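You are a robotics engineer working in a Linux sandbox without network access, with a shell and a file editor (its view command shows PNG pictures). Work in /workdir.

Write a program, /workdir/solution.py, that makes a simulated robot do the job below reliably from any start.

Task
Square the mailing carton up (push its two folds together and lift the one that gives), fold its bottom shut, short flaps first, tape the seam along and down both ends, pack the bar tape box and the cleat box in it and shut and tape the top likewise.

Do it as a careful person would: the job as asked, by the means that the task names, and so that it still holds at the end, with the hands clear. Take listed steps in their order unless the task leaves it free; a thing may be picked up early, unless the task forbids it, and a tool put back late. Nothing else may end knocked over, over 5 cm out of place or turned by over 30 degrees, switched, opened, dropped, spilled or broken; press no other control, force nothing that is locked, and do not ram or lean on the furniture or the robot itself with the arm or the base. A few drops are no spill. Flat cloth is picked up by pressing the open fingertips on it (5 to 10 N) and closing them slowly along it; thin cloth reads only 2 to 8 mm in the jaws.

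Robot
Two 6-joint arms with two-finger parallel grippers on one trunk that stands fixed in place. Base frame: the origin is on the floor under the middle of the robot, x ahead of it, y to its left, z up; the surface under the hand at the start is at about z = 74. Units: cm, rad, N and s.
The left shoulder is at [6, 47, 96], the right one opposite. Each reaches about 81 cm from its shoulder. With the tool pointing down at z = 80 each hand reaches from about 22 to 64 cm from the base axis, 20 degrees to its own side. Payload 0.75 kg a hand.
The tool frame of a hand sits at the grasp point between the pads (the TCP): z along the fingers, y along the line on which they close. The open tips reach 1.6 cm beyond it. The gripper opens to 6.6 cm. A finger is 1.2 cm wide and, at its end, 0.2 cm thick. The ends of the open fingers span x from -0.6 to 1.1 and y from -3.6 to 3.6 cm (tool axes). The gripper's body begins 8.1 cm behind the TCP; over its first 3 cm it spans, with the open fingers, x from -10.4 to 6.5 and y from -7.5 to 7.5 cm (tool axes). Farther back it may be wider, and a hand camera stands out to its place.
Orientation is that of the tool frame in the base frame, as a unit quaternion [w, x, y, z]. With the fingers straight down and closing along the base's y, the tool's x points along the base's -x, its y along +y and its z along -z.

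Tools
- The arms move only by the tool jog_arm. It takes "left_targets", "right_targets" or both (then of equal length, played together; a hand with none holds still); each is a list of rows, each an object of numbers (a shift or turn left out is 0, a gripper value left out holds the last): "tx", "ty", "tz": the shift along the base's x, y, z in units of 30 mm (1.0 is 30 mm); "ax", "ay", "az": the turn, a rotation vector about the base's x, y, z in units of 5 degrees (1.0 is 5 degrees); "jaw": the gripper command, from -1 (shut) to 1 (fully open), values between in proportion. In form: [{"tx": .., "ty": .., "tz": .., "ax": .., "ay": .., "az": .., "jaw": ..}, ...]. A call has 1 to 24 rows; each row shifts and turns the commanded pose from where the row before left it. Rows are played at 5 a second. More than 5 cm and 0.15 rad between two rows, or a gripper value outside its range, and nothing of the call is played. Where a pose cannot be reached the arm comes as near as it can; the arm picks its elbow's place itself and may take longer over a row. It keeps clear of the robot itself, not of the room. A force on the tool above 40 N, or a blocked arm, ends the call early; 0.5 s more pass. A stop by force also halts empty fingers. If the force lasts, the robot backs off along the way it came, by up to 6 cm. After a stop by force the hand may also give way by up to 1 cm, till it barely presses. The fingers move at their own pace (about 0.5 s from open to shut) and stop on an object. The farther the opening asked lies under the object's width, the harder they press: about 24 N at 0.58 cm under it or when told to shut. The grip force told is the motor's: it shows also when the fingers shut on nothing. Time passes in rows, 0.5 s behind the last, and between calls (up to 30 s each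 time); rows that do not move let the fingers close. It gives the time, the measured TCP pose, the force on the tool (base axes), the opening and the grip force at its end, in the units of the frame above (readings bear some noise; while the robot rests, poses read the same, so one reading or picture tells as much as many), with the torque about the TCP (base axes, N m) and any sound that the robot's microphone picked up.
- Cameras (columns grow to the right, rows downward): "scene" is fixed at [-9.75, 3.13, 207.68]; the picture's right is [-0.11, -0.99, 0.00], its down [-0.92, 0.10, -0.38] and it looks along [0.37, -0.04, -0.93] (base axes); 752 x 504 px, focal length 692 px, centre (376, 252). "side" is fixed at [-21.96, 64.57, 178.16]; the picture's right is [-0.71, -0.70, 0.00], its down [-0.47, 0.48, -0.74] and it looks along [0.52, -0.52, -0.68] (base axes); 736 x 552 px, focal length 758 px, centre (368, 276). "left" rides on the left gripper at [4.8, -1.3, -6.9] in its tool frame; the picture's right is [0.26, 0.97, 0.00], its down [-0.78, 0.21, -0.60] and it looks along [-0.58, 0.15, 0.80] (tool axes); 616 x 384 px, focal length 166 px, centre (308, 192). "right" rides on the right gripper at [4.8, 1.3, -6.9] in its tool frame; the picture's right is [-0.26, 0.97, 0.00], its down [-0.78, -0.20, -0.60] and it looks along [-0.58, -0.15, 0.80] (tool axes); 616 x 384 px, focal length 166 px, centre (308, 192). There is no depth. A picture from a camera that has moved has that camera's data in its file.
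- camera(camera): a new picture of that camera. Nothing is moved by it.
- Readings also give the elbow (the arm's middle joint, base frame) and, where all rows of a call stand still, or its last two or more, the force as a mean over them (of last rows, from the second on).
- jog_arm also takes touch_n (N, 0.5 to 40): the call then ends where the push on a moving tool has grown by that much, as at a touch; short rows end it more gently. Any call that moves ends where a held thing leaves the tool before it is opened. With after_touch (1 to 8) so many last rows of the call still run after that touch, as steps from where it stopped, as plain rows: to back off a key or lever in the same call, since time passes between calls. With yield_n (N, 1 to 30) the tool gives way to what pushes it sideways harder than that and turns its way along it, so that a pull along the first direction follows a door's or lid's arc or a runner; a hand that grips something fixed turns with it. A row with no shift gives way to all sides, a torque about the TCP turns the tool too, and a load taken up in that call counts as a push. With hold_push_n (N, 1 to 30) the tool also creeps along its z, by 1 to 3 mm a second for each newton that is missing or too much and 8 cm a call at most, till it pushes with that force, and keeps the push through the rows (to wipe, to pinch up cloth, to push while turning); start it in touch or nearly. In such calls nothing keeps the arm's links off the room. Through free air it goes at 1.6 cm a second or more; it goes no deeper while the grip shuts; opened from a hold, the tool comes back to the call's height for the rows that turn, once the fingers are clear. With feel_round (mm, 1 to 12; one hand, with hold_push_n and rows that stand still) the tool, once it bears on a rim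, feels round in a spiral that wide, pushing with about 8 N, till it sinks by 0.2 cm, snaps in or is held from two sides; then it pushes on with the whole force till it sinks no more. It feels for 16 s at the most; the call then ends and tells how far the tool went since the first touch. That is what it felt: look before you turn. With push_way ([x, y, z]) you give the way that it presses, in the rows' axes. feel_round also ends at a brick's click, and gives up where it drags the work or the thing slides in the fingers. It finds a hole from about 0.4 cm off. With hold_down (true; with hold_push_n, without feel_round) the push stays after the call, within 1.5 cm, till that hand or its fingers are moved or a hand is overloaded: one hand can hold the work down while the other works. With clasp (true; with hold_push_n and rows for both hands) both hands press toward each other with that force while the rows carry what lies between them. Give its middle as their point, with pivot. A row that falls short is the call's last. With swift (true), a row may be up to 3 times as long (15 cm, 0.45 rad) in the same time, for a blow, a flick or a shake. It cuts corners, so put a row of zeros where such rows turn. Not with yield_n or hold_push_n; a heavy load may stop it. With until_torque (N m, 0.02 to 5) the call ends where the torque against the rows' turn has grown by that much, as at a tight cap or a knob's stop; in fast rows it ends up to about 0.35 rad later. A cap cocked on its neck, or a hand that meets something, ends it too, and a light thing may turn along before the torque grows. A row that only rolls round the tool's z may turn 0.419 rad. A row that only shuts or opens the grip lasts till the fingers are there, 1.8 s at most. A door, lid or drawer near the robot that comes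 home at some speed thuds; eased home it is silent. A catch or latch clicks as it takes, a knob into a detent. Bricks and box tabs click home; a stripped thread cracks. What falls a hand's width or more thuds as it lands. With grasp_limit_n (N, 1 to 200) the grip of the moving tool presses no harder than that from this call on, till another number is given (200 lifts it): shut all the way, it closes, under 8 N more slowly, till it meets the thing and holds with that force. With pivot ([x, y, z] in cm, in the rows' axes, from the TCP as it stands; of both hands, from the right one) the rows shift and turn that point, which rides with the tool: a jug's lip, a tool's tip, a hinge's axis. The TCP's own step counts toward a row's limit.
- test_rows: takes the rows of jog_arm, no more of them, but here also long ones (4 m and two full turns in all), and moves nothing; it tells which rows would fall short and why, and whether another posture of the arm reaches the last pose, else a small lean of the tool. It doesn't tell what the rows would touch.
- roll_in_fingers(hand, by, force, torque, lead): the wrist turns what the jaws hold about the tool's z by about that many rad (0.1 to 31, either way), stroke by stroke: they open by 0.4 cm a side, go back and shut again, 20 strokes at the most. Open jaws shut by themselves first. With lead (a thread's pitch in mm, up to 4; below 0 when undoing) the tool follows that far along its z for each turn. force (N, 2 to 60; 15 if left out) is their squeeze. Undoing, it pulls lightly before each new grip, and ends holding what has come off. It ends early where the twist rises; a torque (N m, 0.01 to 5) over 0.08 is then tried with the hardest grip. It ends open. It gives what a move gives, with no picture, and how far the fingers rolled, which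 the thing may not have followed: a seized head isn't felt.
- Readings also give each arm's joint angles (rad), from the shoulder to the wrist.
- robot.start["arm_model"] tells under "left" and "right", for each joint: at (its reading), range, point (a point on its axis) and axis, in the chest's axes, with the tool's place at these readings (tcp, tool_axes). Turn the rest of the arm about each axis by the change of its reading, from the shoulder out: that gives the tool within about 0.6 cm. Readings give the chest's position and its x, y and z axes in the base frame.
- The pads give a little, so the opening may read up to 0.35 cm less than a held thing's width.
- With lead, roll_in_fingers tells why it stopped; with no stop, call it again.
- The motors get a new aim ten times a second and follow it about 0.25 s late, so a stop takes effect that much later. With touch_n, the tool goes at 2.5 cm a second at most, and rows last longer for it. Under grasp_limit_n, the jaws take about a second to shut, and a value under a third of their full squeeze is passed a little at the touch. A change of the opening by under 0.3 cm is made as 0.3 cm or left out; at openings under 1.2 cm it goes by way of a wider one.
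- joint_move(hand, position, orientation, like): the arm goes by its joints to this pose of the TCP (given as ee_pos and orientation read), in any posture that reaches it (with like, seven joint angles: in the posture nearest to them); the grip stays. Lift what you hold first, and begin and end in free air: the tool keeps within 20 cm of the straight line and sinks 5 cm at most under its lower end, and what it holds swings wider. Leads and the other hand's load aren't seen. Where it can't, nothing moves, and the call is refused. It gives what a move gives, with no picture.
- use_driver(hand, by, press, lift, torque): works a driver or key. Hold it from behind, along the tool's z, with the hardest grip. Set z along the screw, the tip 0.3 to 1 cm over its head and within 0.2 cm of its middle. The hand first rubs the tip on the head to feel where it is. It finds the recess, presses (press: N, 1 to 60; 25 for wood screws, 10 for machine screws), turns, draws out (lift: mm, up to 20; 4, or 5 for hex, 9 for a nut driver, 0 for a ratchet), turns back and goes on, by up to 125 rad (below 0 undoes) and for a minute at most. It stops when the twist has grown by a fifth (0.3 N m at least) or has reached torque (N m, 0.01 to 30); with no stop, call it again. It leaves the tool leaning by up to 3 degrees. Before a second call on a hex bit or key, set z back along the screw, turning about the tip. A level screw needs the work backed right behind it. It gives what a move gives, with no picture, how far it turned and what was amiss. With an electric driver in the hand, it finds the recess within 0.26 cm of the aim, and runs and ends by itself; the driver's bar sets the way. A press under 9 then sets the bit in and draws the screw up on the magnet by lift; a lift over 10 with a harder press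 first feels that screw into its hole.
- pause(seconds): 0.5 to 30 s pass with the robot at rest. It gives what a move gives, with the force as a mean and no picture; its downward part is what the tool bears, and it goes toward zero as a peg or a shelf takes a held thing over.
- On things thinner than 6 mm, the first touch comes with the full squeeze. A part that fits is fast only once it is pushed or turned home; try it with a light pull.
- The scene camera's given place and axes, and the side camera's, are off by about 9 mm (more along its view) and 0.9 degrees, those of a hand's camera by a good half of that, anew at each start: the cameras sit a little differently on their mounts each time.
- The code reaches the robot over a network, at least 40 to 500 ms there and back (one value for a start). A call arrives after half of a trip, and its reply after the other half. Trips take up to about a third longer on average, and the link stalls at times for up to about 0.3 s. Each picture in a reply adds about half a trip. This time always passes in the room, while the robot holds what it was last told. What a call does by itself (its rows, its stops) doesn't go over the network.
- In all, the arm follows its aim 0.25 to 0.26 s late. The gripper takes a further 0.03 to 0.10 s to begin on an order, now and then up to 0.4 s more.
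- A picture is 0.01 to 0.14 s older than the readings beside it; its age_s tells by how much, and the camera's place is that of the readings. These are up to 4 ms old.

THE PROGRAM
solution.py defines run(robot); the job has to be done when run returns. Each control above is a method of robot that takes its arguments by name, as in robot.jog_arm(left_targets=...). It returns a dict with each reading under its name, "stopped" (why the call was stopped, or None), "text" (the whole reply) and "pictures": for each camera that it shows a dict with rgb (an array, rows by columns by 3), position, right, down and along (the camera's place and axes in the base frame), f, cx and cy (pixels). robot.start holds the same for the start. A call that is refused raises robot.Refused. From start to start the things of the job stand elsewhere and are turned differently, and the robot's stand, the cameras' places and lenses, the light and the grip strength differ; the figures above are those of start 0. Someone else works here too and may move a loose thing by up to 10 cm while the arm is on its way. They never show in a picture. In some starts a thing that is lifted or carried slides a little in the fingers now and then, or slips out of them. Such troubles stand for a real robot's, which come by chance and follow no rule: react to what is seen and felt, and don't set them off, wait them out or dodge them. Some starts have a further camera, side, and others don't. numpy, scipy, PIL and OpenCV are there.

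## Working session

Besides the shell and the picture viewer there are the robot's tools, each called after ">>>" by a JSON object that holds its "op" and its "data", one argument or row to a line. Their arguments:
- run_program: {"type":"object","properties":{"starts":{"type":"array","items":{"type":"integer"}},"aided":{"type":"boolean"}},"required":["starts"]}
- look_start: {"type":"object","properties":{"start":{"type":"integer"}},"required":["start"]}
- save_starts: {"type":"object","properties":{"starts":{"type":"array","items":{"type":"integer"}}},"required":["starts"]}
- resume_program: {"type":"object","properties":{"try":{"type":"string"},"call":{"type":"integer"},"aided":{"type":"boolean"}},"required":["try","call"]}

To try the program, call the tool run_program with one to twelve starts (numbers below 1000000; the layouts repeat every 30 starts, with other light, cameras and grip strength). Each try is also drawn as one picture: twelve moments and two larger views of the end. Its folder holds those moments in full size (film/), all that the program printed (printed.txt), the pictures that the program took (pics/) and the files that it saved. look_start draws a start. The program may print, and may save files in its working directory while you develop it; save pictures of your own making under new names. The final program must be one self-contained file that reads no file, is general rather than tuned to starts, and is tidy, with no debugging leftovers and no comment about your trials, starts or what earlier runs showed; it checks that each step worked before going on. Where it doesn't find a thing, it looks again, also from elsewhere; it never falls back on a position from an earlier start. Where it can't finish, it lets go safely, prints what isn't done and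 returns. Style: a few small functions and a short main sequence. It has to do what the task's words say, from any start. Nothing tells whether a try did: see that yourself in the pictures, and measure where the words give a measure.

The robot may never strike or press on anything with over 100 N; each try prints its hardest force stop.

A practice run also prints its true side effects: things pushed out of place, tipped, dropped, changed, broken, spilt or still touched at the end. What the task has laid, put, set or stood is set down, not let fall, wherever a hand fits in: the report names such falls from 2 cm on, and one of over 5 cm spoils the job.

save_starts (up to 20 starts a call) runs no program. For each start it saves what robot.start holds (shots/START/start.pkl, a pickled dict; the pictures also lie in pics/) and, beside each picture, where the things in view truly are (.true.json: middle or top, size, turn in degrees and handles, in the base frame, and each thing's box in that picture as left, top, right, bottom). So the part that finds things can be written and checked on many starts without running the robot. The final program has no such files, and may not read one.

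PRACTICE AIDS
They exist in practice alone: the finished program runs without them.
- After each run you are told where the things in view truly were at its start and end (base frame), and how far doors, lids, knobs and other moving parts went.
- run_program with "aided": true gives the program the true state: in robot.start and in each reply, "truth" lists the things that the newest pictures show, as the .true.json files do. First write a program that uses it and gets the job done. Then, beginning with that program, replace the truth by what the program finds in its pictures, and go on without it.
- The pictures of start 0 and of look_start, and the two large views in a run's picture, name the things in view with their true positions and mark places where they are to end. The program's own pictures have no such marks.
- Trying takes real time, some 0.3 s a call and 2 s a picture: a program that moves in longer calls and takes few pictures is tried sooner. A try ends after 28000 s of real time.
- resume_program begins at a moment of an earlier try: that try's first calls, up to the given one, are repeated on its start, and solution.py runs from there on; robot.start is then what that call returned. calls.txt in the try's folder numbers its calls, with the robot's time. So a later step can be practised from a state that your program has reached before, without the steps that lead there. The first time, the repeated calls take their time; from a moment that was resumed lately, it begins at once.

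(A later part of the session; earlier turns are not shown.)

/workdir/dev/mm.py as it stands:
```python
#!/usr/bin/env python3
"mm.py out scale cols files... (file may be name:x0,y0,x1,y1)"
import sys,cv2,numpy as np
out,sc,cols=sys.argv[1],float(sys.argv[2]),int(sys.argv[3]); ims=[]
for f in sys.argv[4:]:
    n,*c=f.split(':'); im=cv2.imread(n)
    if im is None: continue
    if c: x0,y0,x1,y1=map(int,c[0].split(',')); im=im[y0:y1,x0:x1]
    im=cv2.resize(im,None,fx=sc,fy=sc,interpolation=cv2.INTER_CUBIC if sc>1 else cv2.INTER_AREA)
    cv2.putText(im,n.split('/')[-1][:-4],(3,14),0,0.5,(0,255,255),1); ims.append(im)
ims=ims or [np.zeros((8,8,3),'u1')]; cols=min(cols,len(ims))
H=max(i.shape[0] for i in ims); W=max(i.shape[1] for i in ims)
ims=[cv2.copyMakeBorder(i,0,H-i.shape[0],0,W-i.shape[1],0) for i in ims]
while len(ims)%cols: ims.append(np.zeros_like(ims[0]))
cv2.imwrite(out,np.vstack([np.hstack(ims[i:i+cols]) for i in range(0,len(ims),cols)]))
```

```bash
cd /workdir && sed -n 330,700p src/c_job.py
```

```text
            require(rig.grip("right", SHUT) > 0.1, "the flap is not in the hand")
            start, self.carton = self.carton, goal
            rig.move(1.5, right=[aim(start.towards(goal, share), 1.5) for share in np.linspace(0, 1, 7)])
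            rig.move(0.7, right=aim(goal, 0))
            rig.grip("right", 3.3)
            rig.shift("right", 5 * Z)
            rig.stand_back(["right"])
        raise Trouble("the carton does not come to its place")

    def fold_short_flaps(self):
        """Folds both short flaps in at once and pinches them far past level, so that they stay level."""
        rig = self.rig

        def way(*points, jaws=OPEN):
            def aims(side):
                R = turn(self.carton.way(0, 1), 8 * side) @ pointing(self.carton.yaw - 90, 15)
                return [tips(self.carton.at(side * (LENGTH / 2 - inward), -2.5, RIM[self.end] + z), R, jaws)
                        for inward, z in points]
            return both(aims)

        self.swing(Spot(40, -6 if self.end == "bottom" else -1.5, 90))
        self.approach(**way((-6, 10)))
        rig.move(1.0, **way((-6, 4.8), (-1.5, 4.6), (0.8, 3), (1, 0), (1, -3.4)))
        self.flaps = "long"
        with suppress(Slipped):
            rig.move(rest=3, limit=200, **way((0.5, -3.4), jaws=1.7))
        rig.wait(3)
        rig.move(rest=2, **way((1, -3.4)))
        rig.move(2.0, **way((1, 3), (0, 10)))
        rig.stand_back()
        self.locate()
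        require(self.eye.covered(self.carton, self.end), "a short flap is not shut")

    def holding(self, x, y, z, down=0, inward=0):
        """The left hand's aim with its nearer fingertip over the carton."""
        R = pointing(-64, 52)
        return tips(self.carton.at(-x, -y, RIM[self.end] + 0.25 + z), R, OPEN, self.carton.way(0, inward, -down),
                    y=-3.3 * np.sign(R[0, 1]))

    def fold_long_flaps(self):
        """Folds both long flaps in at once and leaves a left fingertip on each."""
        rig, left = self.rig, self.holding

        def right(x, y, z, down=0, inward=0):
            return tips(self.carton.at(-x, y, RIM[self.end] + 0.25 + z), pointing(self.carton.yaw - 100, 40), SHUT,
                        self.carton.way(0, -inward, -down))

        if self.flaps == "long":
            self.swing(Spot(max(38.5, self.eye.front + 7.5), -17.5, 176))
        else:
            self.flaps = "bent"
            self.locate()
        arc = [(WIDTH / 2 - 5 * sin(a) - 0.3 * cos(a), 5 * cos(a) - 0.3 * sin(a), 3.5 * sin(a), 3 * cos(a))
               for a in (20, 40, 58)]
        self.approach(left=[left(0, 15, 12), left(0, 10, 5)], right=[right(0, 11, 12), right(0, 10, 5)])
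        self.flaps = "shut"
        rig.move(1.0, left=[left(0, *place) for place in arc], right=[right(0, *place) for place in arc])
        rig.move(1.0, right=[right(0, 3, 0.8, 4), right(0, 3.2, 0, 9)])
        rig.move(1.0, left=[left(-2.5, 1, 2.2, 2), left(-3.5, -2.2, 2, 2), left(-3.5, -2.2, 0, 20)])
        rig.move(right=[right(0, 3.4, 2), right(0, 5, 8)])
        require(rig.left.pose.p[2] - rig.left.aim.p[2] < 1.3, "the long flaps do not go down")
        rig.stand_back(["right"])
        self.locate()

    # ---- the tape gun

    def grasp_gun(self):
        rig, left_at = self.rig, self.things[GUN]
        rig.move(1.2, right=self.reach_for(GUN, "right", lambda gun: gun_raised(gun, 0)))
        require(1.7 < rig.grip("right", SHUT, limit=11) < 2.8, "the gun is not in the hand")
        if left_at and not left_at.near(self.things[GUN], 2.5):     # its user has given it a new place
            self.gun_home = self.things[GUN]
        return self.things[GUN]

    def take_gun(self):
        """Lifts the gun by its handle, so that it hangs nose down with the handle's end against the hand."""
        rig, gun = self.rig, self.grasp_gun()
        rig.right.load, self.things[GUN] = GUN_WEIGHT, None
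        self.held, self.gun_grasp = ("right", self.return_gun), gun_in_hand(*GUN_GRASP)
        raised = gun_raised(gun, 45).by(2 * Z)
        seated = raised._replace(R=pointing(gun.yaw + 180, -30))
        rig.move(1.5, 4, rest=2, right=[gun_raised(gun, angle) for angle in (15, 30, 45)] + [raised, seated])
        rig.grip("right", SHUT)
        rig.shift("right", 8 * Z)

    def return_gun(self):
        """Sets the gun's nose on the table and lets the gun swing down to lie as it did."""
        rig, home = self.rig, self.gun_home
        rig.shift("right", max(0, TABLE + RIM[self.end] + 22 - rig.right.aim.p[2]) * Z)
        rig.fly(2, 4.5, right=gun_raised(home, 45).by(6 * Z))
        rig.move(1.5, 4, right=gun_raised(home, 35))
        rig.right.load, self.held = 0.0, None
        with suppress(Slipped):
            rig.move(1.5, 4, rest=2, limit=11, right=[gun_raised(home, 18), gun_raised(home, 0).by(-0.3 * Z)])
        self.let_go_of_gun()

    def let_go_of_gun(self):
        self.rig.grip("right", OPEN)
        self.rig.shift("right", 11 * Z)
        self.things[GUN] = self.eye.thing("right", GUN, self.gun_home, 12)

    def straighten_gun(self):
        for _ in range(3):
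            if self.things[GUN] and self.things[GUN].near(self.gun_home, 3, 15):
                return self.rig.stand_back(["right"])
            gun = self.grasp_gun()
            gun = gun._replace(yaw=self.gun_home.yaw + wrap(gun.yaw - self.gun_home.yaw))
            self.rig.move(1.2, 4, right=[gun_raised(gun.towards(self.gun_home, share), 4) for share in (0, 0.5, 1)]
                          + [gun_raised(self.gun_home, 0)])
            self.let_go_of_gun()
        raise Trouble("the gun is not back in its place")

    def rolling(self, x, z, pitch, down=0):
        """The right hand's aim with the roller x beyond the carton's middle and z above its lid."""
        along, across = self.carton.way(-1), self.carton.way(0, -1)
        gun = turn(along, 3) @ np.column_stack([cos(pitch) * Z + sin(pitch) * along,
                                                sin(pitch) * Z - cos(pitch) * along, -across])
        axes, origin = self.gun_grasp
        R = gun @ axes.T
        return Aim(self.carton.at(-x, 0, RIM[self.end] + 0.25 + z) - R @ (origin + axes @ ROLLER), R, push=-down * Z)

    def roll(self, *points):
        """Takes the roller through the points, and steers against what has taken it off its way."""
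        arm, (axes, origin) = self.rig.right, self.gun_grasp
        self.rig.move(1.0, 3.0, rest=2, right=[self.rolling(*point) for point in points])
        lag = arm.pose.p - arm.aim.p + (arm.pose.R - arm.aim.R) @ (origin + axes @ ROLLER)
        for way in [self.carton.way(0, 1)] + [Z] * (not arm.aim.push.any()):
            arm.bias[:3] -= 0.7 * (lag @ way) * way

    def sight_roller(self):
        self.gun_grasp = self.eye.held_gun()
        self.carton = self.eye.under_gun(self.carton, self.end, self.gun_grasp)

    def press_on_wall(self, x, z, pitch):
        """Moves the roller in from x till it presses with about 5 N; tells the x aimed at."""
        arm, inward = self.rig.right, -np.sign(x)
        self.roll((x - 1.6 * inward, z, pitch))
        self.roll((x, z, pitch))
        free, lever = arm.torque, (arm.pose.p[2] - TABLE - RIM[self.end] - z) / 100
        for x in x + inward * np.arange(1.6, 10, 0.6):
            self.roll((x, z, pitch))
            lag = (arm.pose.p - arm.aim.p) @ self.carton.way(inward)
            if abs((arm.torque - free) @ self.carton.way(0, 1)) > 5.2 * lever or lag > 1.5:
                return x
        raise Trouble("the roller does not meet the end wall")

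    def roll_lid(self, *stops):
        """Rolls along the seam, and keeps the pressure by following the lid's height as it is felt."""
        arm, z = self.rig.right, 1.2
        for x in stops:
            self.roll((x, z, 163, 12))
            z += np.clip(arm.pose.p[2] - arm.aim.p[2], -1, 1)

    def lay_strip(self):
        """Tapes up the far end, along the seam and down the near end, where the blade cuts the strip off."""
        rig = self.rig
        rig.fly(2, 4.5, right=[self.rolling(13, 5, 163).by(-18 * Y), self.rolling(14.5, 3, 163)])
        self.sight_roller()
        self.roll((14.7, 0, 168))
        x = self.press_on_wall(13.1, -4.6, 175)
        self.roll((x, -3, 175))
        self.roll((x, -1, 175))
        self.roll((12, 2.4, 168), (8.5, 2.4, 165))
        self.roll_lid(8, 5)
        rig.move(1.5, left=[self.holding(-3.5, -2.2, 2), self.holding(-1, 5, 2), self.holding(-1, 5, 0, 20)])
        self.sight_roller()
        self.roll_lid(2, -2, -6, -14)
        self.roll((-14.5, 0, 145), (-15.3, -1.5, 120))
        self.sight_roller()
        x = self.press_on_wall(-13.3, -1.8, 120)
        self.roll((x, -3.4, 120))
        self.roll((-10, -5.5, 140), (-12, -5.5, 155), (-18, -3, 155), (-18, 5, 160))

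    def check_tape(self):
        rig, rim = self.rig, RIM[self.end]
        self.locate()
        carton = self.carton
        require(self.eye.taped("scene", carton, [((x - 1, x + 1), [rim + 0.2]) for x in range(-8, 9, 4)]),
                "the seam is not taped all along")
        for side, aim in ((1, Aim(carton.at(12, -2, rim + 6), pointing(10, 40, 15))),
                          (-1, Aim(carton.at(-15, 0, rim + 5), pointing(90, 45, -135)))):
            rig.fly(right=[aim.by(5 * Z), aim])
            taped = self.eye.taped("right", carton, [([side * OUTSIDE[0]], (rim - 2.6, rim - 1.4))])
            rig.shift("right", 5 * Z)
            require(taped, "the tape does not go down an end")
        rig.stand_back(["right"])

    def shut_and_tape(self):
        self.fold_long_flaps()
        self.take_gun()
        self.lay_strip()
        self.return_gun()
        self.rig.stand_back()
        self.check_tape()

    # ---- turning over and packing

    def turn_over(self):
        """Clasps the carton between the hands' fingertips and rolls it over."""
        self.locate()
        rig, start = self.rig, Spot(self.carton.x, max(self.carton.y, -15), wrap(self.carton.yaw, 180))
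        aside = start.y - self.carton.y
        goal, middle = Spot(40, -8, 0), (RIM["bottom"] + 0.25) / 2

        def way(*points):
            def aim(side, share, lift, gap, push=0):
                spot = start.towards(goal, share)
                R = turn(Z, spot.yaw) @ turn(X, 3 * side) @ turn(Y, 270 - 180 * share) @ pointing(-90 * side, 90)
                point = spot.at(0, side * (WIDTH / 2 + 0.2 + gap), middle + lift)
                return tips(point, R, 2.0, spot.way(0, -side * push))
            return both(lambda side: [aim(side, *point) for point in points])

        self.approach(left=way((0, 14, 8), (0, 3, 3))["left"], right=way((0, 14, 8 + aside), (0, 3, 3 + aside))["right"])
        rig.move(0.8, **way((0, 0.4, 1.5), (0, 0.4, 0), (0, 0.4, 0, 7)))
        rig.move(1.5, **way(*[(share, 6, 0, 7) for share in np.linspace(0, 1, 13)]))
        rig.move(0.8, **way((1, 0.2, 0, 7), (1, 0.2, 0), (1, 1, 3)))
        rig.move(**way((1, 14, 8)))
        rig.stand_back()
        self.carton = goal._replace(yaw=180)
        self.locate()
        require(not self.eye.covered(self.carton, "bottom"), "the carton has not turned over")
        self.end, self.flaps = "top", "open"

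    def holds(self, name):
        self.rig.fly(left=Aim(self.carton.at(z=23) + vec(-2, 2, 0), pointing(-55, 22), OPEN))
        packed = self.eye.packed(name, self.carton)
        self.rig.stand_back(["left"])
        return packed

    def pack_box(self, name, entry, aside, roll):
        """Takes a box in lengthwise, turns it across and sets it down; the hand leans to get near an end."""
        self.swing(Spot(40, 0, 90))
        if not self.things[name] and self.holds(name):
            return
        rig, (length, width, _) = self.rig, BOXES[name]
        lengthwise = self.carton._replace(yaw=self.carton.yaw - 180)
        across = lengthwise._replace(yaw=lengthwise.yaw + 90).moved((WIDTH - length) / 2 - 1)
        inside, place, floor = across.moved(0, entry), across.moved(0, aside), 2 * BOARD + width / 2 * abs(sin(roll))
        holding = self.take_box(name, 25, 3.3)
        self.approach(left=[rig.left.aim.by(12 * Z), holding(lengthwise, 19.5)])
        rig.move(1.5, left=[holding(lengthwise.towards(across, share), 15) for share in (0, 0.25, 0.5, 0.75, 1)]
                 + [holding(inside, 6), holding(inside, floor + 1.7, roll / 2), holding(place, floor + 1.7, roll)])
        rig.move(0.5, left=holding(place, floor - 0.2, roll))
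        rig.grip("left", OPEN)
        self.held = None
        rig.move(1.5, left=[holding(place, 4.5, roll), holding(across, 8), holding(across, 19.5)])
        require(self.holds(name), f"the {name} is not in the carton")


def steps(job):
    return [("find the things", job.survey),
            ("move the boxes aside", job.clear_table),
            ("square the carton up", job.square_up),
            ("stand it on end", job.stand_up),
            ("fold the bottom's short flaps", job.fold_short_flaps),
            ("shut and tape the bottom", job.shut_and_tape),
            ("lay the gun straight", job.straighten_gun),
            ("turn the carton over", job.turn_over),
            ("pack the cleat box", lambda: job.pack_box("cleat box", -2, -4.9, -18)),
            ("pack the bar tape box", lambda: job.pack_box("bar tape box", 1.5, 0.5, 0)),
            ("fold the top's short flaps", job.fold_short_flaps),
            ("shut and tape the top", job.shut_and_tape),
            ("put the gun back straight", job.straighten_gun)]


def attempt(job, name, step, tries=4):
    for _ in range(tries):
        try:
            step()
            return True
        except Trouble as trouble:
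            print(f"{name}: {trouble}")
            job.recover()
    return False


def run(robot):
    job = Job(robot)
    todo = steps(job)
    while todo and attempt(job, *todo[0]):
        todo.pop(0)
    print("Not done: " + "; ".join(name for name, _ in todo) if todo else "Done.")
```

```bash
cd /workdir && ls; ls -d runs/* 2>/dev/null | tail -5; ls -d */108* 2>/dev/null; cat dev/prep | head -120; cat dev/sum
```

```text
cal
dev
f.png
hist
m.png
m2.png
mont.py
pics
runs
shots
solution.py
src
start0
summ.py
z.py
runs/106_start20
runs/107_start13
runs/107_start21
runs/108_start13
runs/108_start51
runs/108_start13
runs/108_start51
#!/usr/bin/env python3
"prep [from=TRY:step] [to=step] [watch=a,b] [eye=truth|both|real] [x=...]: sets up the dev solution.py"
import sys,json,os,glob,pickle
os.system('/workdir/dev/build'); cfg=dict(a.split('=',1) for a in sys.argv[1:])
if 'from' in cfg:
    t,s=cfg['from'].split(':'); f=glob.glob(f'/workdir/runs/{t}*/ck_{s}.pkl')[0]; cfg['from']=f; cfg['step']=s
    print('resume',f.split('/')[-2],'call',int(open(f[:-4]+'.n').read()))
open('/workdir/solution.py','w').write(f"import sys; sys.path.insert(0,'/workdir/dev')\nimport wrap\ndef run(robot): wrap.run(robot,{cfg!r})\n")
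os.system('cp /workdir/dev/core.py /workdir/hist/core_%03d.py'%(int(sorted(os.listdir('/workdir/runs'))[-1][:3])+1))
#!/usr/bin/env python3
"compact log: sum [-a] RUN...; without -a only the lines that deserve a look"
import sys,re,glob
for a in [a for a in sys.argv[1:] if a[0]!='-']:
  for f in sorted(glob.glob(f'/workdir/runs/{a}*/log.txt')):
    print('#####',f.split('/')[-2]); out=''
    for l in open(f):
        l=l.rstrip(); w=l.split(); keep='-a' in sys.argv
        if l.startswith('=='): out+=f'\n{w[1]}@{w[2]}:'; continue
        if len(w)>1 and w[0].isdigit():
            e=re.search(r' e\(([^)]*)\)',l); q=re.search(r' q(-?[\d.]+)',l); m=w[1]
            if e: e=[float(x) for x in e.group(1).split(',')]; keep|=max(abs(e[0]),abs(e[1]))>0.95 or abs(e[2])>(4 if m!='held_gun' else 1)
            if q: keep|=float(q.group(1))<(0.35 if m=='thing' else 0.42)
            keep|='NONE' in l or 'False' in l and m!='covered' or m in('calibrate','lying')
            if m=='lying' and 'NONE' not in l: l=' '.join([w[0],'ly',w[2],w[3],w[5]]+[w[4]]*(max(map(abs,e[:2]))>.95))
            if m=='calibrate': l=' '.join(['cal',w[2]])
            if not keep:
                if m=='taped': out+=' tp'+min(w[3].split(','),key=float)
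                elif m=='covered': out+=' cov'+w[3]
                elif m=='seam_shut': v=[float(x) for x in w[3].split(',')]; out+=' seam%.2f'%(max(v)-min(v))
                elif m=='flat': out+=' fl'+w[3]
                elif m=='standing': t=' '.join(w[5:7]); out+='' if out.endswith(t) else ' '+t
                elif m=='held_gun': out+=' b'+w[3].split(',')[-1][:-3]
                continue
        out+=' | '+l.strip()[:150]
    print(out.strip())
```

```bash
cd /workdir && dev/sum 108; ls runs/108_start13 | head -150 | tr '\n' ' '; cat dev/wrap.py
```

```text
##### 108_start13
survey@0: | 2 flat q0.89 (48.8,-24.0,-108.4) e(-0.5,1.2,0.6) | cal 0.76,0.75,0.84,0.67,0.72,0.84,0.89,0.87,0.73,0.70,0.70
clear@34: | STOP 41 stopped in row 4 (left hand): the held thing left the tool; the commanded pose is now the measured o | TROUBLE 41 [('clear_table', 886), ('take_box', 870), ('shift', 308), ('move', 270)] | clear: stopped in row 4 (left hand): the held thing left the tool; the commanded pose is now the measured one
square@79: | 80 ly q1.39 (52.0,-18.4,-108.6) a-2/2 fl(49.7,-25.0,-108.5) fl(39.2,-5.4,-119.1) fl(39.2,-4.1,-91.1) fl(46.3,-8.9,-88.5) | 132 ly q1.51 (47.3,-2.3,-91.2) a8/13 | 149 ly q1.50 (48.8,-4.8,-90.3) a90/89
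stand@149: | 150 ly q1.52 (48.8,-4.8,-90.5) a90/89 w86 1,1,0,0
short1@161: w86 1,1,0,0 | STOP 166 stopped in row 4 (left hand): the held thing left the tool; the commanded pose is now the measured o w90 91,92,-1,-0 cov-0.29,-0.33
tape1@172: w90 91,92,-1,-0 w87 91,92,-2,-0 w88 96,92,91,90 | 194 thing r tap q0.97 (53.5,-56.9,11.8) e(1.1,0.3,0.8) | 196 thing r tap q0.96 (53.5,-57.0,11.9) e(1.1,0.2,0.9) b30 b30 b31 | 256 thing r tap q0.97 (53.6,-56.8,11.8) e(1.2,0.3,0.8) w88 91,92,90,90 tp0.46 tp0.67 tp0.54
gun1@269:
over@270: w88 91,92,90,90 w88 ?,91,90,? cov-1.16,-0.67
cleat@282: w88 0,-0,1,0 w88 0,-0,-1,?
bar@310: w88 0,-0,-1,?
short2@328: w88 0,-0,-1,? | STOP 333 stopped in row 4 (left hand): the held thing left the tool; the commanded pose is now the measured o w88 88,91,-1,? cov-0.24,-0.30
tape2@339: w88 88,91,-1,? w88 88,91,-1,0 w88 95,92,90,90 | 361 thing r tap q0.97 (53.6,-56.8,11.7) e(1.2,0.3,0.7) | 363 thing r tap q0.97 (53.6,-56.8,11.7) e(1.2,0.3,0.7) b30 | 374 under_gun q0.41 (38.8,-18.7,171.2) e(-0.1,-0.2,1.2) w88 95,92,90,90 b29 b30 | 421 thing r tap q0.97 (53.5,-57.0,11.3) e(1.1,0.2,1.3) w88 91,92,90,90 tp0.48 tp0.62 tp0.52
gun2@434: | end 435 real 1366
##### 108_start51
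survey@0: fl(34.8,-22.4,-84.0) | cal 0.85,0.85,0.90,0.84,0.91,0.79,0.93,0.92,0.85,0.75,0.83
clear@34:
square@61: | 62 ly q0.94 (34.8,-15.9,-83.6) a-1/2 fl(35.6,-22.9,-83.9) fl(44.7,-8.8,-83.9) | 105 ly q1.32 (45.3,-1.8,-87.5) a10/13 | 123 ly q1.24 (46.2,-3.7,-88.1) a85/88
stand@123: | 124 ly q1.30 (46.2,-3.8,-88.0) a85/88 w86 1,1,0,-1
short1@135: w86 1,1,0,-1 | STOP 140 stopped in row 4 (right hand): the held thing left the tool; the commanded pose is now the measured w88 91,92,-1,-2 cov-0.27,-0.29
tape1@146: w88 91,92,-1,-2 w87 90,92,-2,-1 w88 95,92,90,90 b24 b26 b26 w88 91,92,90,90 tp0.46 tp0.37 tp0.44
gun1@239:
over@240: w88 91,92,90,90 w88 ?,91,90,? cov-0.85,-0.69 | TROUBLE 252 [('turn_over', 1266), ('require', 42)] | over: the carton has not turned over w88 ?,91,90,? w88 90,90,90,90 cov-0.18,-0.20 | TROUBLE 272 [('turn_over', 1266), ('require', 42)] | over: the carton has not turned over w88 90,90,90,90 w88 ?,90,90,? cov-0.87,-0.69
cleat@292: w88 0,-0,1,0 w88 -0,0,-0,?
bar@320: w88 -0,0,-0,?
short2@338: w88 -0,0,-0,? | STOP 343 stopped in row 4 (left hand): the held thing left the tool; the commanded pose is now the measured o w88 88,91,-0,? cov-0.26,-0.29
tape2@349: w88 88,91,-0,? w88 88,91,-1,-0 w88 92,91,90,90 b28 b27 b28 w88 90,91,90,90 tp0.50 tp0.39 tp0.33
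gun2@444: | end 445 real 1349
002_flat_scene.pk 002_flat_scene.png 004_x_left.pk 004_x_left.png 006_x_left.pk 006_x_left.png 008_x_left.pk 008_x_left.png 010_x_left.pk 010_x_left.png 012_x_left.pk 012_x_left.png 015_x_right.pk 015_x_right.png 017_x_right.pk 017_x_right.png 019_x_right.pk 019_x_right.png 021_x_right.pk 021_x_right.png 024_x_right.pk 024_x_right.png 026_unmoved_scene.pk 026_unmoved_scene.png 027_x_scene.pk 027_x_scene.png 028_find_front_scene.pk 028_find_front_scene.png 029_thing_scene.pk 029_thing_scene.png 031_thing_right.pk 031_thing_right.png 032_thing_scene.pk 032_thing_scene.png 033_thing_scene.pk 033_thing_scene.png 036_thing_left.pk 036_thing_left.png 038_thing_left.pk 038_thing_left.png 042_trouble_scene.pk 042_trouble_scene.png 050_thing_scene.pk 050_thing_scene.png 052_thing_left.pk 052_thing_left.png 054_thing_left.pk 054_thing_left.png 056_thing_left.pk 056_thing_left.png 065_thing_left.pk 065_thing_left.png 067_thing_left.pk 067_thing_left.png 069_thing_left.pk 069_thing_left.png 078_thing_left.pk 078_thing_left.png 080_lying_scene.pk 080_lying_scene.png 081_flat_scene.pk 081_flat_scene.png 083_unmoved_scene.pk 083_unmoved_scene.png 087_flat_scene.pk 087_flat_scene.png 089_unmoved_scene.pk 089_unmoved_scene.png 092_flat_scene.pk 092_flat_scene.png 094_unmoved_scene.pk 094_unmoved_scene.png 097_flat_scene.pk 097_flat_scene.png 099_unmoved_scene.pk 099_unmoved_scene.png 132_lying_scene.pk 132_lying_scene.png 134_unmoved_scene.pk 134_unmoved_scene.png 149_lying_scene.pk 149_lying_scene.png 150_lying_scene.pk 150_lying_scene.png 153_unmoved_scene.pk 153_unmoved_scene.png 161_standing_scene.pk 161_standing_scene.png 162_standing_scene.pk 162_standing_scene.png 164_unmoved_scene.pk 164_unmoved_scene.png 171_standing_scene.pk 171_standing_scene.png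 172_covered_scene.pk 172_covered_scene.png 173_standing_scene.pk 173_standing_scene.png 175_unmoved_scene.pk 175_unmoved_scene.png 183_standing_scene.pk 183_standing_scene.png 185_unmoved_scene.pk 185_unmoved_scene.png 191_standing_scene.pk 191_standing_scene.png 194_thing_right.pk 194_thing_right.png 196_thing_right.pk 196_thing_right.png 205_held_gun_right.pk 205_held_gun_right.png 206_under_gun_scene.pk 206_under_gun_scene.png 207_under_gun_right.pk 207_under_gun_right.png 225_held_gun_right.pk 225_held_gun_right.png 226_under_gun_scene.pk 226_under_gun_scene.png 227_under_gun_right.pk 227_under_gun_right.png 234_held_gun_right.pk 234_held_gun_right.png 235_under_gun_scene.pk 235_under_gun_scene.png 236_under_gun_right.pk 236_under_gun_right.png 256_thing_right.pk 256_thing_right.png 259_standing_scene.pk 259_standing_scene.png 260_taped_scene.pk 260_taped_scene.png 262_taped_right.pk 262_taped_right.png 266_taped_right.pk 266_taped_right.png 271_standing_scene.pk 271_standing_scene.png 274_unmoved_scene.pk 274_unmoved_scene.png 281_standing_scene.pk 281_standing_scene.png 282_covered_scene.pk 282_covered_scene.png 283_standing_scene.pk 283_standing_scene.png 285_unmoved_scene.pk 285_unmoved_scene.png "development wrapper: logging, checkpoints, comparison with the truth"
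import sys,pickle,traceback,os,cv2,numpy as np,core,time
from core import *
np.set_printoptions(precision=2,suppress=True,linewidth=220,floatmode='maxprec')
A=np.array
NAMES='survey clear square stand short1 tape1 gun1 over cleat bar short2 tape2 gun2'.split()
class Proxy:
    def __init__(s,rb): s.rb=rb; s.start=rb.start; s.Refused=rb.Refused; s.n=0; s.truth={}; s.last=rb.start; s.note(rb.start); s.fresh=set(); s.tag='x'
    def note(s,r):
        s.fresh=set()
        for t in r.get('truth') or []: s.truth[t['name']]=t; s.fresh.add(t['name'])
    def call(s,f,**k):
        r=getattr(s.rb,f)(**k); s.n+=1; s.note(r)
        if f!='camera': s.last=r
        else:
            d=dict(r['pictures'][k['camera']]); name='%03d_%s_%s'%(s.n,s.tag,k['camera']); cv2.imwrite(name+'.png',d.pop('rgb')[...,::-1]); j=s.job
            pickle.dump(dict(cam=d,name=k['camera'],truth={k:s.truth[k] for k in s.fresh},all=dict(s.truth),errors=j.eye.errors,eye=dict(front=j.eye.front),seen=dict(j.eye.last_seen),args=getattr(s,'args',()),carton=j.carton,end=j.end,flaps=j.flaps,
                readings={h:(a.reading.p,a.reading.R,a.q-a.offsets) for h,a in j.rig.arms.items()}),open(name+'.pk','wb'))
        for k in r:
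            if 'out of reach' in k: print('  SHORT',s.n,k[:5],r[k][:90])
        if r.get('stopped'): print('  STOP',s.n,r['stopped'][:100])
        if r.get('sound'): print('  SOUND',s.n,r['sound'])
        return r
    def jog_arm(s,**k): return s.call('jog_arm',**k)
    def pause(s,**k): return s.call('pause',**k)
    def camera(s,**k): return s.call('camera',**k)
    def T(s,n): return s.truth.get(n) or s.truth.get('mailing carton '+n) or s.truth.get('red '+n)
def flaps(P,e): return ','.join('%.0f'%P.T(f'{w} {e} flap')['now'] if f'mailing carton {w} {e} flap' in P.fresh else '?' for w in('left','right','front','back'))
def wall(P): return next((abs(k-P.T(w+' wall')['now']) for w,k in(('left',0),('right',0),('back',180)) if f'mailing carton {w} wall' in P.fresh),-1)
def state(P):
    c=P.T('mailing carton'); return f"box {c['centre']} yaw {c['yaw']:.0f} tilt {c['tilt']} wall {wall(P)} b:{flaps(P,'bottom')} t:{flaps(P,'top')}" if c else ''
def gun_frame(P,R):
    g=P.T('red tape gun'); c=A(g['centre']); d=c-g['handles'][0]; d/=np.linalg.norm(d); n=np.cross(d,-R[:,1]); n/=np.linalg.norm(n); e=np.cross(n,d); a=np.arctan2(1.73,9.37)
    G=np.column_stack([d*np.cos(a)-e*np.sin(a),d*np.sin(a)+e*np.cos(a),n]); return c+G@ROLLER,G
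def spot(P,n): t=P.T(n); return Spot(*t['centre'][:2],t['yaw'])
def stands(P,yaw):
    c=(A(P.T('mailing carton')['centre'])+P.T('back wall')['centre'])/2 if {'mailing carton','mailing carton back wall'}<=P.fresh else P.T('inside')['top']
    return Spot(c[0],c[1],yaw+wrap(P.T('inside')['yaw']-yaw,180))
def f1(v): return '('+','.join('%.1f'%x for x in v)+')'
def f2(v): return ','.join('%.2f'%x for x in np.ravel(v))
def cmp(v,t,p=360): return f1(v)+' e'+f1((v[0]-t[0],v[1]-t[1],wrap(v[2]-t[2],p))) if v else 'NONE true'+f1(t)
def report(P,job,m,a,v):
    d=getattr(job.eye,'debug',None)
    if m=='thing': return a[0][0]+' '+a[1][:3]+' q%.2f '%d[2]+(cmp(v,spot(P,a[1])) if P.T(a[1]) else f1(v) if v else 'NONE')
    if m=='flat': return 'q%.2f '%d[2]+cmp(v,spot(P,'mailing carton').moved(7))
    if m=='lying': return 'q%.2f '%d[2]+cmp(v and v[0],spot(P,'mailing carton'))+' a%.0f/%.0f'%(d[3][3],wall(P))
    if m in('standing','under_gun'): return 'q%.2f '%d[2]+cmp(v,stands(P,job.carton.yaw))+' w%.0f '%wall(P)+flaps(P,job.end)
    if m=='held_gun':
        h=job.rig.right.pose; t='q%.2f '%d[2]+f1(d[3])
        return t+(' e'+f1(h.p+h.R@(v[1]+v[0]@ROLLER)-gun_frame(P,h.R)[0]) if 'red tape gun' in P.fresh else '')
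    if m=='unmoved': return f'{v} {f2(d[2:4])} {f1(d[4])}'
    if m=='calibrate': return f2(d[0])+' flat'+f1(d[1])+' '+' '.join(f1(np.degrees(job.eye.errors[h][6:])) for h in SIDES)
    if m=='packed': return f'{v} {f2(d[0])} {d[1]} '+' '.join(f"{P.T(n)['centre']} {P.T(n)['tilt']}" for n in BOXES if n in P.fresh)
    if m=='find_front': return job.eye.front
    return f'{v} {f2(d)}'
def spy(P,job,m):
    real=getattr(Eye,m)
    def f(s,*a):
        P.tag,P.args=m,(a if m!='calibrate' else ()); v=None
        try: v=real(s,*a); return v
        finally:
            P.tag='x'
            try: print('  ',P.n,m,report(P,job,m,a,v))
            except Exception as e: print('  ',P.n,m,v,repr(e)[:40])
    setattr(Eye,m,f)
def run(robot,cfg):
    sys.stdout=open('log.txt','w',buffering=1); P=Proxy(robot); job=P.job=Job(P); t0=time.time()
    if 'from' in cfg:
        ck=pickle.load(open(cfg['from'],'rb')); P.n=ck['n']; P.truth=ck['truth']; job.__dict__.update(ck['job']); job.eye.__dict__.update(ck['eye'])
        if 'call' in cfg: P.n=int(cfg['call']); job.rig.set_offsets({h:job.eye.errors[h][6:] for h in SIDES}); [a.reset() for a in job.rig.arms.values()]
        else:
            for h,a in job.rig.arms.items(): a.__dict__.update(ck['arms'][h])
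        cfg['step']=cfg.get('at',cfg['step'])
    for m in 'thing flat lying standing under_gun held_gun unmoved calibrate packed find_front covered taped'.split(): spy(P,job,m)
    watch=cfg.get('watch','').split(','); move=Rig.move; cur=['x']
    def logged(s,*a,**k):
        try: move(s,*a,**k)
        finally:
            fr=[f for f in traceback.extract_stack() if f.filename.endswith('core.py') and f.name not in('fly','shift','grip','move','stand_back','roll','run','<lambda>','touch','approach')]
            w=cur[0] in watch or any(f.name in watch for f in fr); r=P.last; t=''
            for h in SIDES:
                if h in k:
                    m=s.arms[h]; t+=f" {h[0].upper()} {np.round(m.pose.p,1)} d{np.round(m.pose.p-m.aim.p,1)} F{np.round(r[h+'_force'])} T{m.torque} w{m.opening}"
            line=f"#{P.n} {fr[-1].name if fr else ''}:{fr[-1].lineno if fr else ''}{t}"; open('moves.txt','a').write(line+'\n')
            if w and not any(f.name in('fly','stand_back') for f in traceback.extract_stack()):
                P.tag='w'; P.camera(camera=cfg.get('cam','scene')); print(line)
                if job.held and job.held[0]=='right' and 'right' in k and 'red tape gun' in P.fresh:
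                    p,G=gun_frame(P,s.right.pose.R); c=stands(P,job.carton.yaw); C=turn(Z,c.yaw+180); x=C.T@G[:,0]; t=s.right.pose.R.T@G[:,0]
                    print('      roller',np.round(C.T@(p-c.at(z=RIM[job.end]+.25)),1),'u %.0f lean %.0f beta %.0f'%(180-np.degrees(np.arctan2(x[0],-x[2])),np.degrees(np.arcsin(x[1])),np.degrees(np.arctan2(t[0],t[2]))),f1(c))
                else: print('     ',state(P),*([(P.T(n)['centre'],P.T(n)['yaw'],P.T(n)['tilt']) for n in BOXES if n in P.fresh] if cur[0] in('cleat','bar','short2') else []))
    def split(s,*a,**k):
        hs=[h for h in SIDES if h in k]; fr=[f.name for f in traceback.extract_stack()]
        if all(isinstance(k[h],list) for h in hs) and set(fr)&set(cfg.get('split','').split(',')) and 'fly' not in fr:
            for i in range(max(len(k[h]) for h in hs)): logged(s,*a,**{**k,**{h:k[h][min(i,len(k[h])-1)] for h in hs}})
        else: logged(s,*a,**k)
    Rig.move=split
    go='from' not in cfg
    def traced(step):
        def f():
            try: step()
            except Trouble as e:
                print('  TROUBLE',P.n,[(f.name,f.lineno) for f in traceback.extract_tb(e.__traceback__)[1:] if f.filename.endswith('core.py')][:4]); P.tag='trouble'; P.camera(camera='scene'); raise
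        return f
    try:
        if "x" in cfg: exec(cfg["x"],globals(),dict(job=job,P=P,rig=job.rig))
        for name,(_,step) in zip(NAMES,steps(job)):
            go=go or name==cfg['step']
            if not go: continue
            cur[0]=name
            pickle.dump(dict(n=P.n,truth=P.truth,job={k:v for k,v in job.__dict__.items() if k not in('rig','eye')},eye={k:v for k,v in job.eye.__dict__.items() if k not in('robot','arms','debug')},arms={h:dict(a.__dict__) for h,a in job.rig.arms.items()}),open(f'ck_{name}.pkl','wb')); open(f'ck_{name}.n','w').write(str(P.n))
            if name==cfg.get('to'): break
            print('==',name,P.n,'t',P.last.get('time_s'),'real %.0f'%(time.time()-t0))
            if not attempt(job,name,traced(step),int(cfg.get('tries',2))): print('GIVE UP'); break
    except Exception: traceback.print_exc(file=sys.stdout)
    print('end',P.n,'real %.0f'%(time.time()-t0))
```

```bash
cd /workdir && ls runs/108_start13/*.png | grep -v '/[0-9][0-9][0-9]_' ; ls runs/108_start13 | grep -v '^[0-9][0-9][0-9]_'; grep -n '^#3[4-9] \|^#4[0-9] ' runs/108_start13/moves.txt; python3 dev/mm.py m.png 0.8 2 runs/108_start13/038_thing_left.png runs/108_start13/042_trouble_scene.png runs/108_start13/050_thing_scene.png runs/108_start13/054_thing_left.png; sed -n 1,30p runs/108_start13/log.txt | cut -c1-200
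```

```text
calls.txt
ck_bar.n
ck_bar.pkl
ck_clear.n
ck_clear.pkl
ck_cleat.n
ck_cleat.pkl
ck_gun1.n
ck_gun1.pkl
ck_gun2.n
ck_gun2.pkl
ck_over.n
ck_over.pkl
ck_short1.n
ck_short1.pkl
ck_short2.n
ck_short2.pkl
ck_square.n
ck_square.pkl
ck_stand.n
ck_stand.pkl
ck_survey.n
ck_survey.pkl
ck_tape1.n
ck_tape1.pkl
ck_tape2.n
ck_tape2.pkl
film
film.png
log.txt
moves.txt
pics
printed.txt
solution.py
15:#34 survey:842 L [ 29.8  40.1 102.7] d[-0.2  0.1 -0.3] F[-5.  0. -4.] T[0.07 0.17 0.07] w6.6 R [ 30.3 -40.1 103.7] d[ 0.3 -0.1  0.7] F[ 5. -0.  2.] T[ 0.06 -0.08  0.05] w6.6
16:#35 reach_for:811 L [43.   6.2 87.4] d[-0.1  0.3 -0.8] F[-10.  11.  -1.] T[-0.07 -0.03 -0.06] w6.6
17:#37 reach_for:811 L [42.9  5.9 82.4] d[-0.  -0.1  0.2] F[ 2. -2.  3.] T[ 0.14  0.05 -0.08] w6.6
18:#39 take_box:865 L [42.9  5.9 77.3] d[-0.1 -0.   0.1] F[ 1. -2.  2.] T[0.06 0.07 0.09] w6.6
19:#40 take_box:866 L [42.8  6.1 77. ] d[-0.2  0.1 -0.2] F[-5.  4.  2.] T[-0.09 -0.11  0.09] w4.7
20:#41 take_box:870 L [43.   6.1 84.6] d[0. 0. 0.] F[-5.  7. -0.] T[-0.12 -0.01 -0.05] w3.24
21:#44 recover:764 L [43.   6.  84.6] d[ 0.1 -0.1 -0. ] F[ 4. -4.  1.] T[0.12 0.04 0.01] w3.31
22:#45 recover:765 L [43.1  6.  88.9] d[ 0.1 -0.1 -0.7] F[ 0. -0. -5.] T[ 0.   -0.08 -0.05] w3.31
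23:#46 recover:764 R [ 30.1 -40.  103.6] d[ 0. -0. -0.] F[-1. -0.  1.] T[-0.01  0.11  0.05] w6.6
24:#47 recover:765 R [ 29.6 -40.4 108.5] d[-0.1 -0.1 -0.1] F[-0.  1. -4.] T[ 0.   -0.06 -0.01] w6.6
25:#48 recover:768 L [ 30.2  39.6 104. ] d[ 0.2 -0.4  1. ] F[ 5. -3.  3.] T[ 0.04 -0.1   0.1 ] w3.31
26:#49 recover:768 R [ 30.1 -40.1 102.9] d[ 0.1 -0.1 -0.1] F[ 1. -1.  3.] T[0.02 0.05 0.12] w6.6
== survey 0 t 0.0 real 0
   2 flat q0.89 (48.8,-24.0,-108.4) e(-0.5,1.2,0.6)
   26 unmoved True 0.85,0.89 (0.0,0.0,0.1)
   27 calibrate 0.76,0.75,0.84,0.67,0.72,0.84,0.89,0.87,0.73,0.70,0.70 flat(0.8,-1.0,0.2) (0.7,0.3,-0.0,-3.0,-0.2,1.1) (1.0,-0.0,-0.0,-1.7,-1.7,-2.1)
   28 find_front 30.5
   29 thing s tap q0.73 (53.2,-56.9,10.9) e(0.8,0.3,-0.1)
   31 thing r tap q0.60 (53.0,-56.9,11.2) e(0.6,0.3,0.2)
   32 thing s bar q0.60 (57.0,7.2,-90.1) e(0.0,0.2,-0.1)
   33 thing s cle q0.55 (43.0,5.9,168.8) e(0.2,0.4,-0.2)
== clear 34 t 90.2 real 105
   36 thing l cle q0.60 (43.0,6.0,168.8) e(0.2,0.5,-0.2)
   38 thing l cle q0.47 (43.0,6.0,168.7) e(0.2,0.5,-0.3)
  STOP 41 stopped in row 4 (left hand): the held thing left the tool; the commanded pose is now the measured o
  TROUBLE 41 [('clear_table', 886), ('take_box', 870), ('shift', 308), ('move', 270)]
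clear: stopped in row 4 (left hand): the held thing left the tool; the commanded pose is now the measured one
   50 thing s cle q0.54 (42.8,6.0,169.2) e(0.2,0.3,0.2)
   52 thing l cle q0.44 (42.9,6.1,169.2) e(0.3,0.4,0.2)
   54 thing l cle q0.60 (42.8,6.1,169.3) e(0.2,0.4,0.3)
   56 thing l cle q0.47 (42.8,6.1,169.3) e(0.2,0.4,0.3)
   65 thing l cle q0.62 (35.6,28.4,89.1) e(0.3,0.5,0.1)
   67 thing l bar q0.73 (56.9,7.4,-91.4) e(-0.1,0.4,-1.4)
   69 thing l bar q0.73 (56.9,7.5,-91.4) e(-0.1,0.5,-1.4)
   78 thing l bar q0.64 (51.8,28.1,-91.4) e(-0.1,0.7,-1.4)
== square 79 t 185.6 real 222
   80 lying q1.39 (52.0,-18.4,-108.6) e(0.4,0.2,0.4) a-2/2
   81 flat q1.37 (49.7,-25.0,-108.5) e(0.4,0.2,0.5)
   83 unmoved True 1.12,1.08 (0.0,-0.1,0.4)
   87 flat q0.88 (39.2,-5.4,-119.1) e(-0.0,0.2,-0.1)
   89 unmoved True 0.56,0.56 (-0.0,-0.0,0.0)
   92 flat q0.92 (39.2,-4.1,-91.1) e(-0.0,0.1,-0.1)
```

View /workdir/m.png

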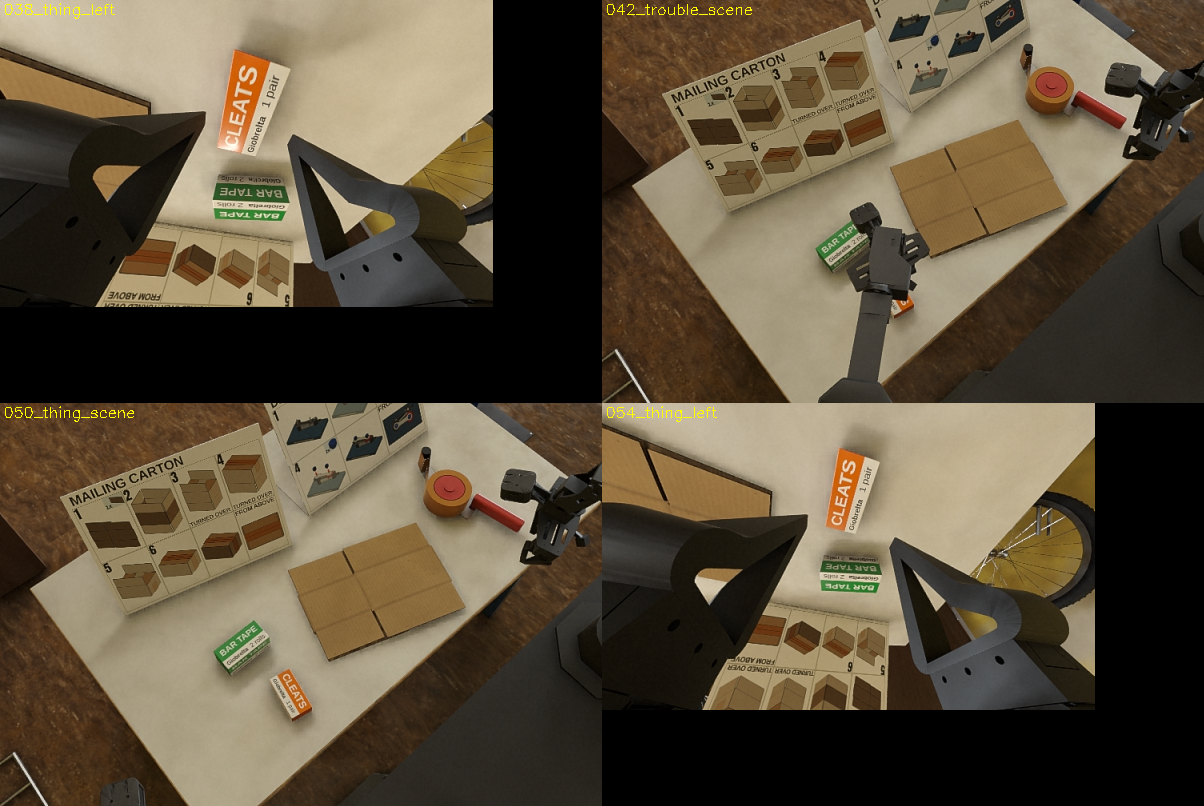

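View /workdir/runs/108_start13/film.png

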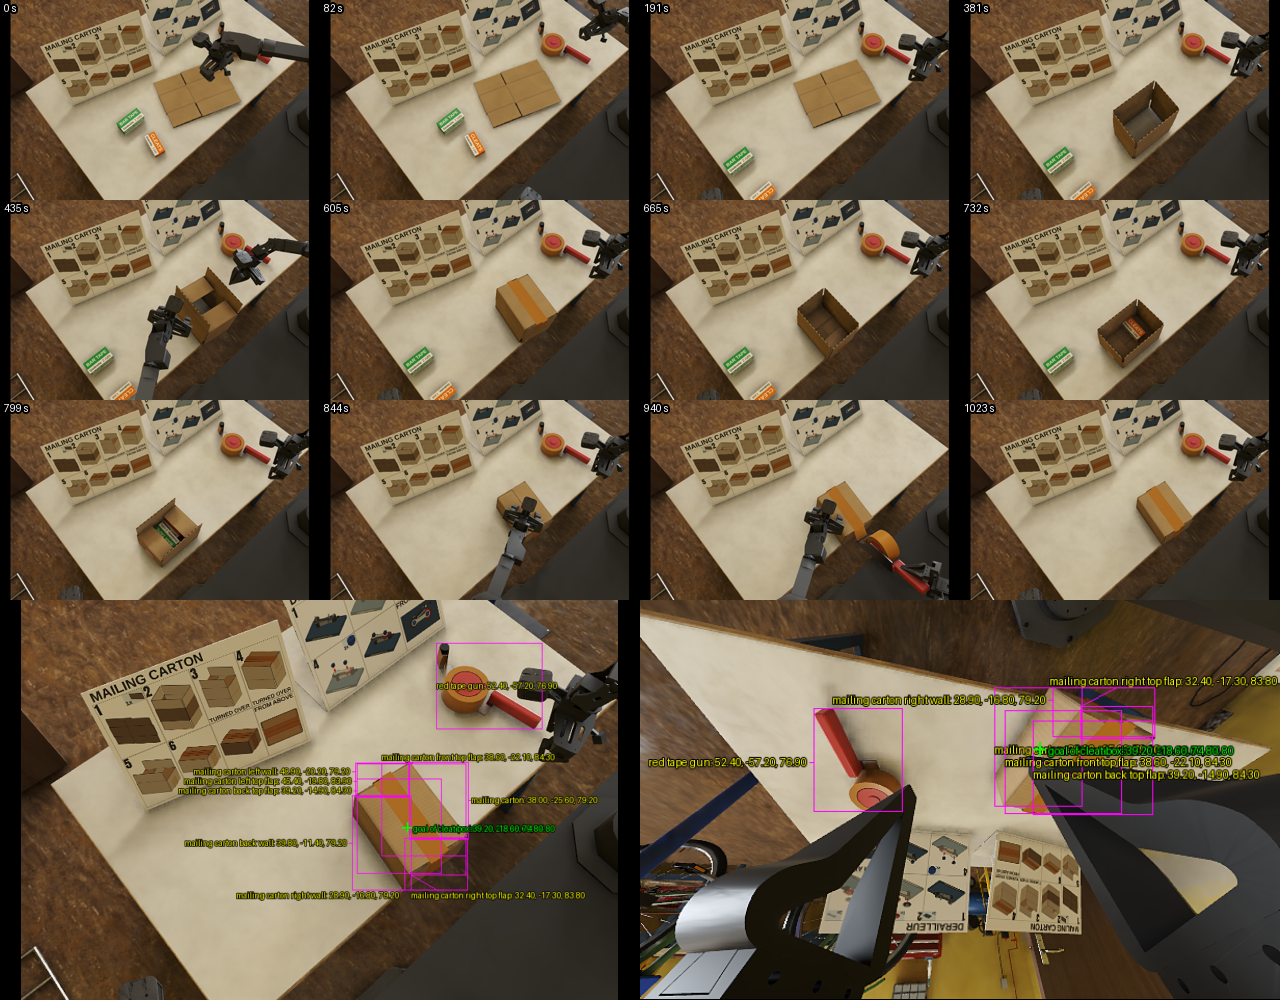

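```bash
cd /workdir && python3 dev/mm.py m.png 0.7 3 runs/108_start13/*taped*.png runs/108_start51/*taped*.png; cat runs/108_start13/printed.txt | head -40
```

```text
(no output)
```

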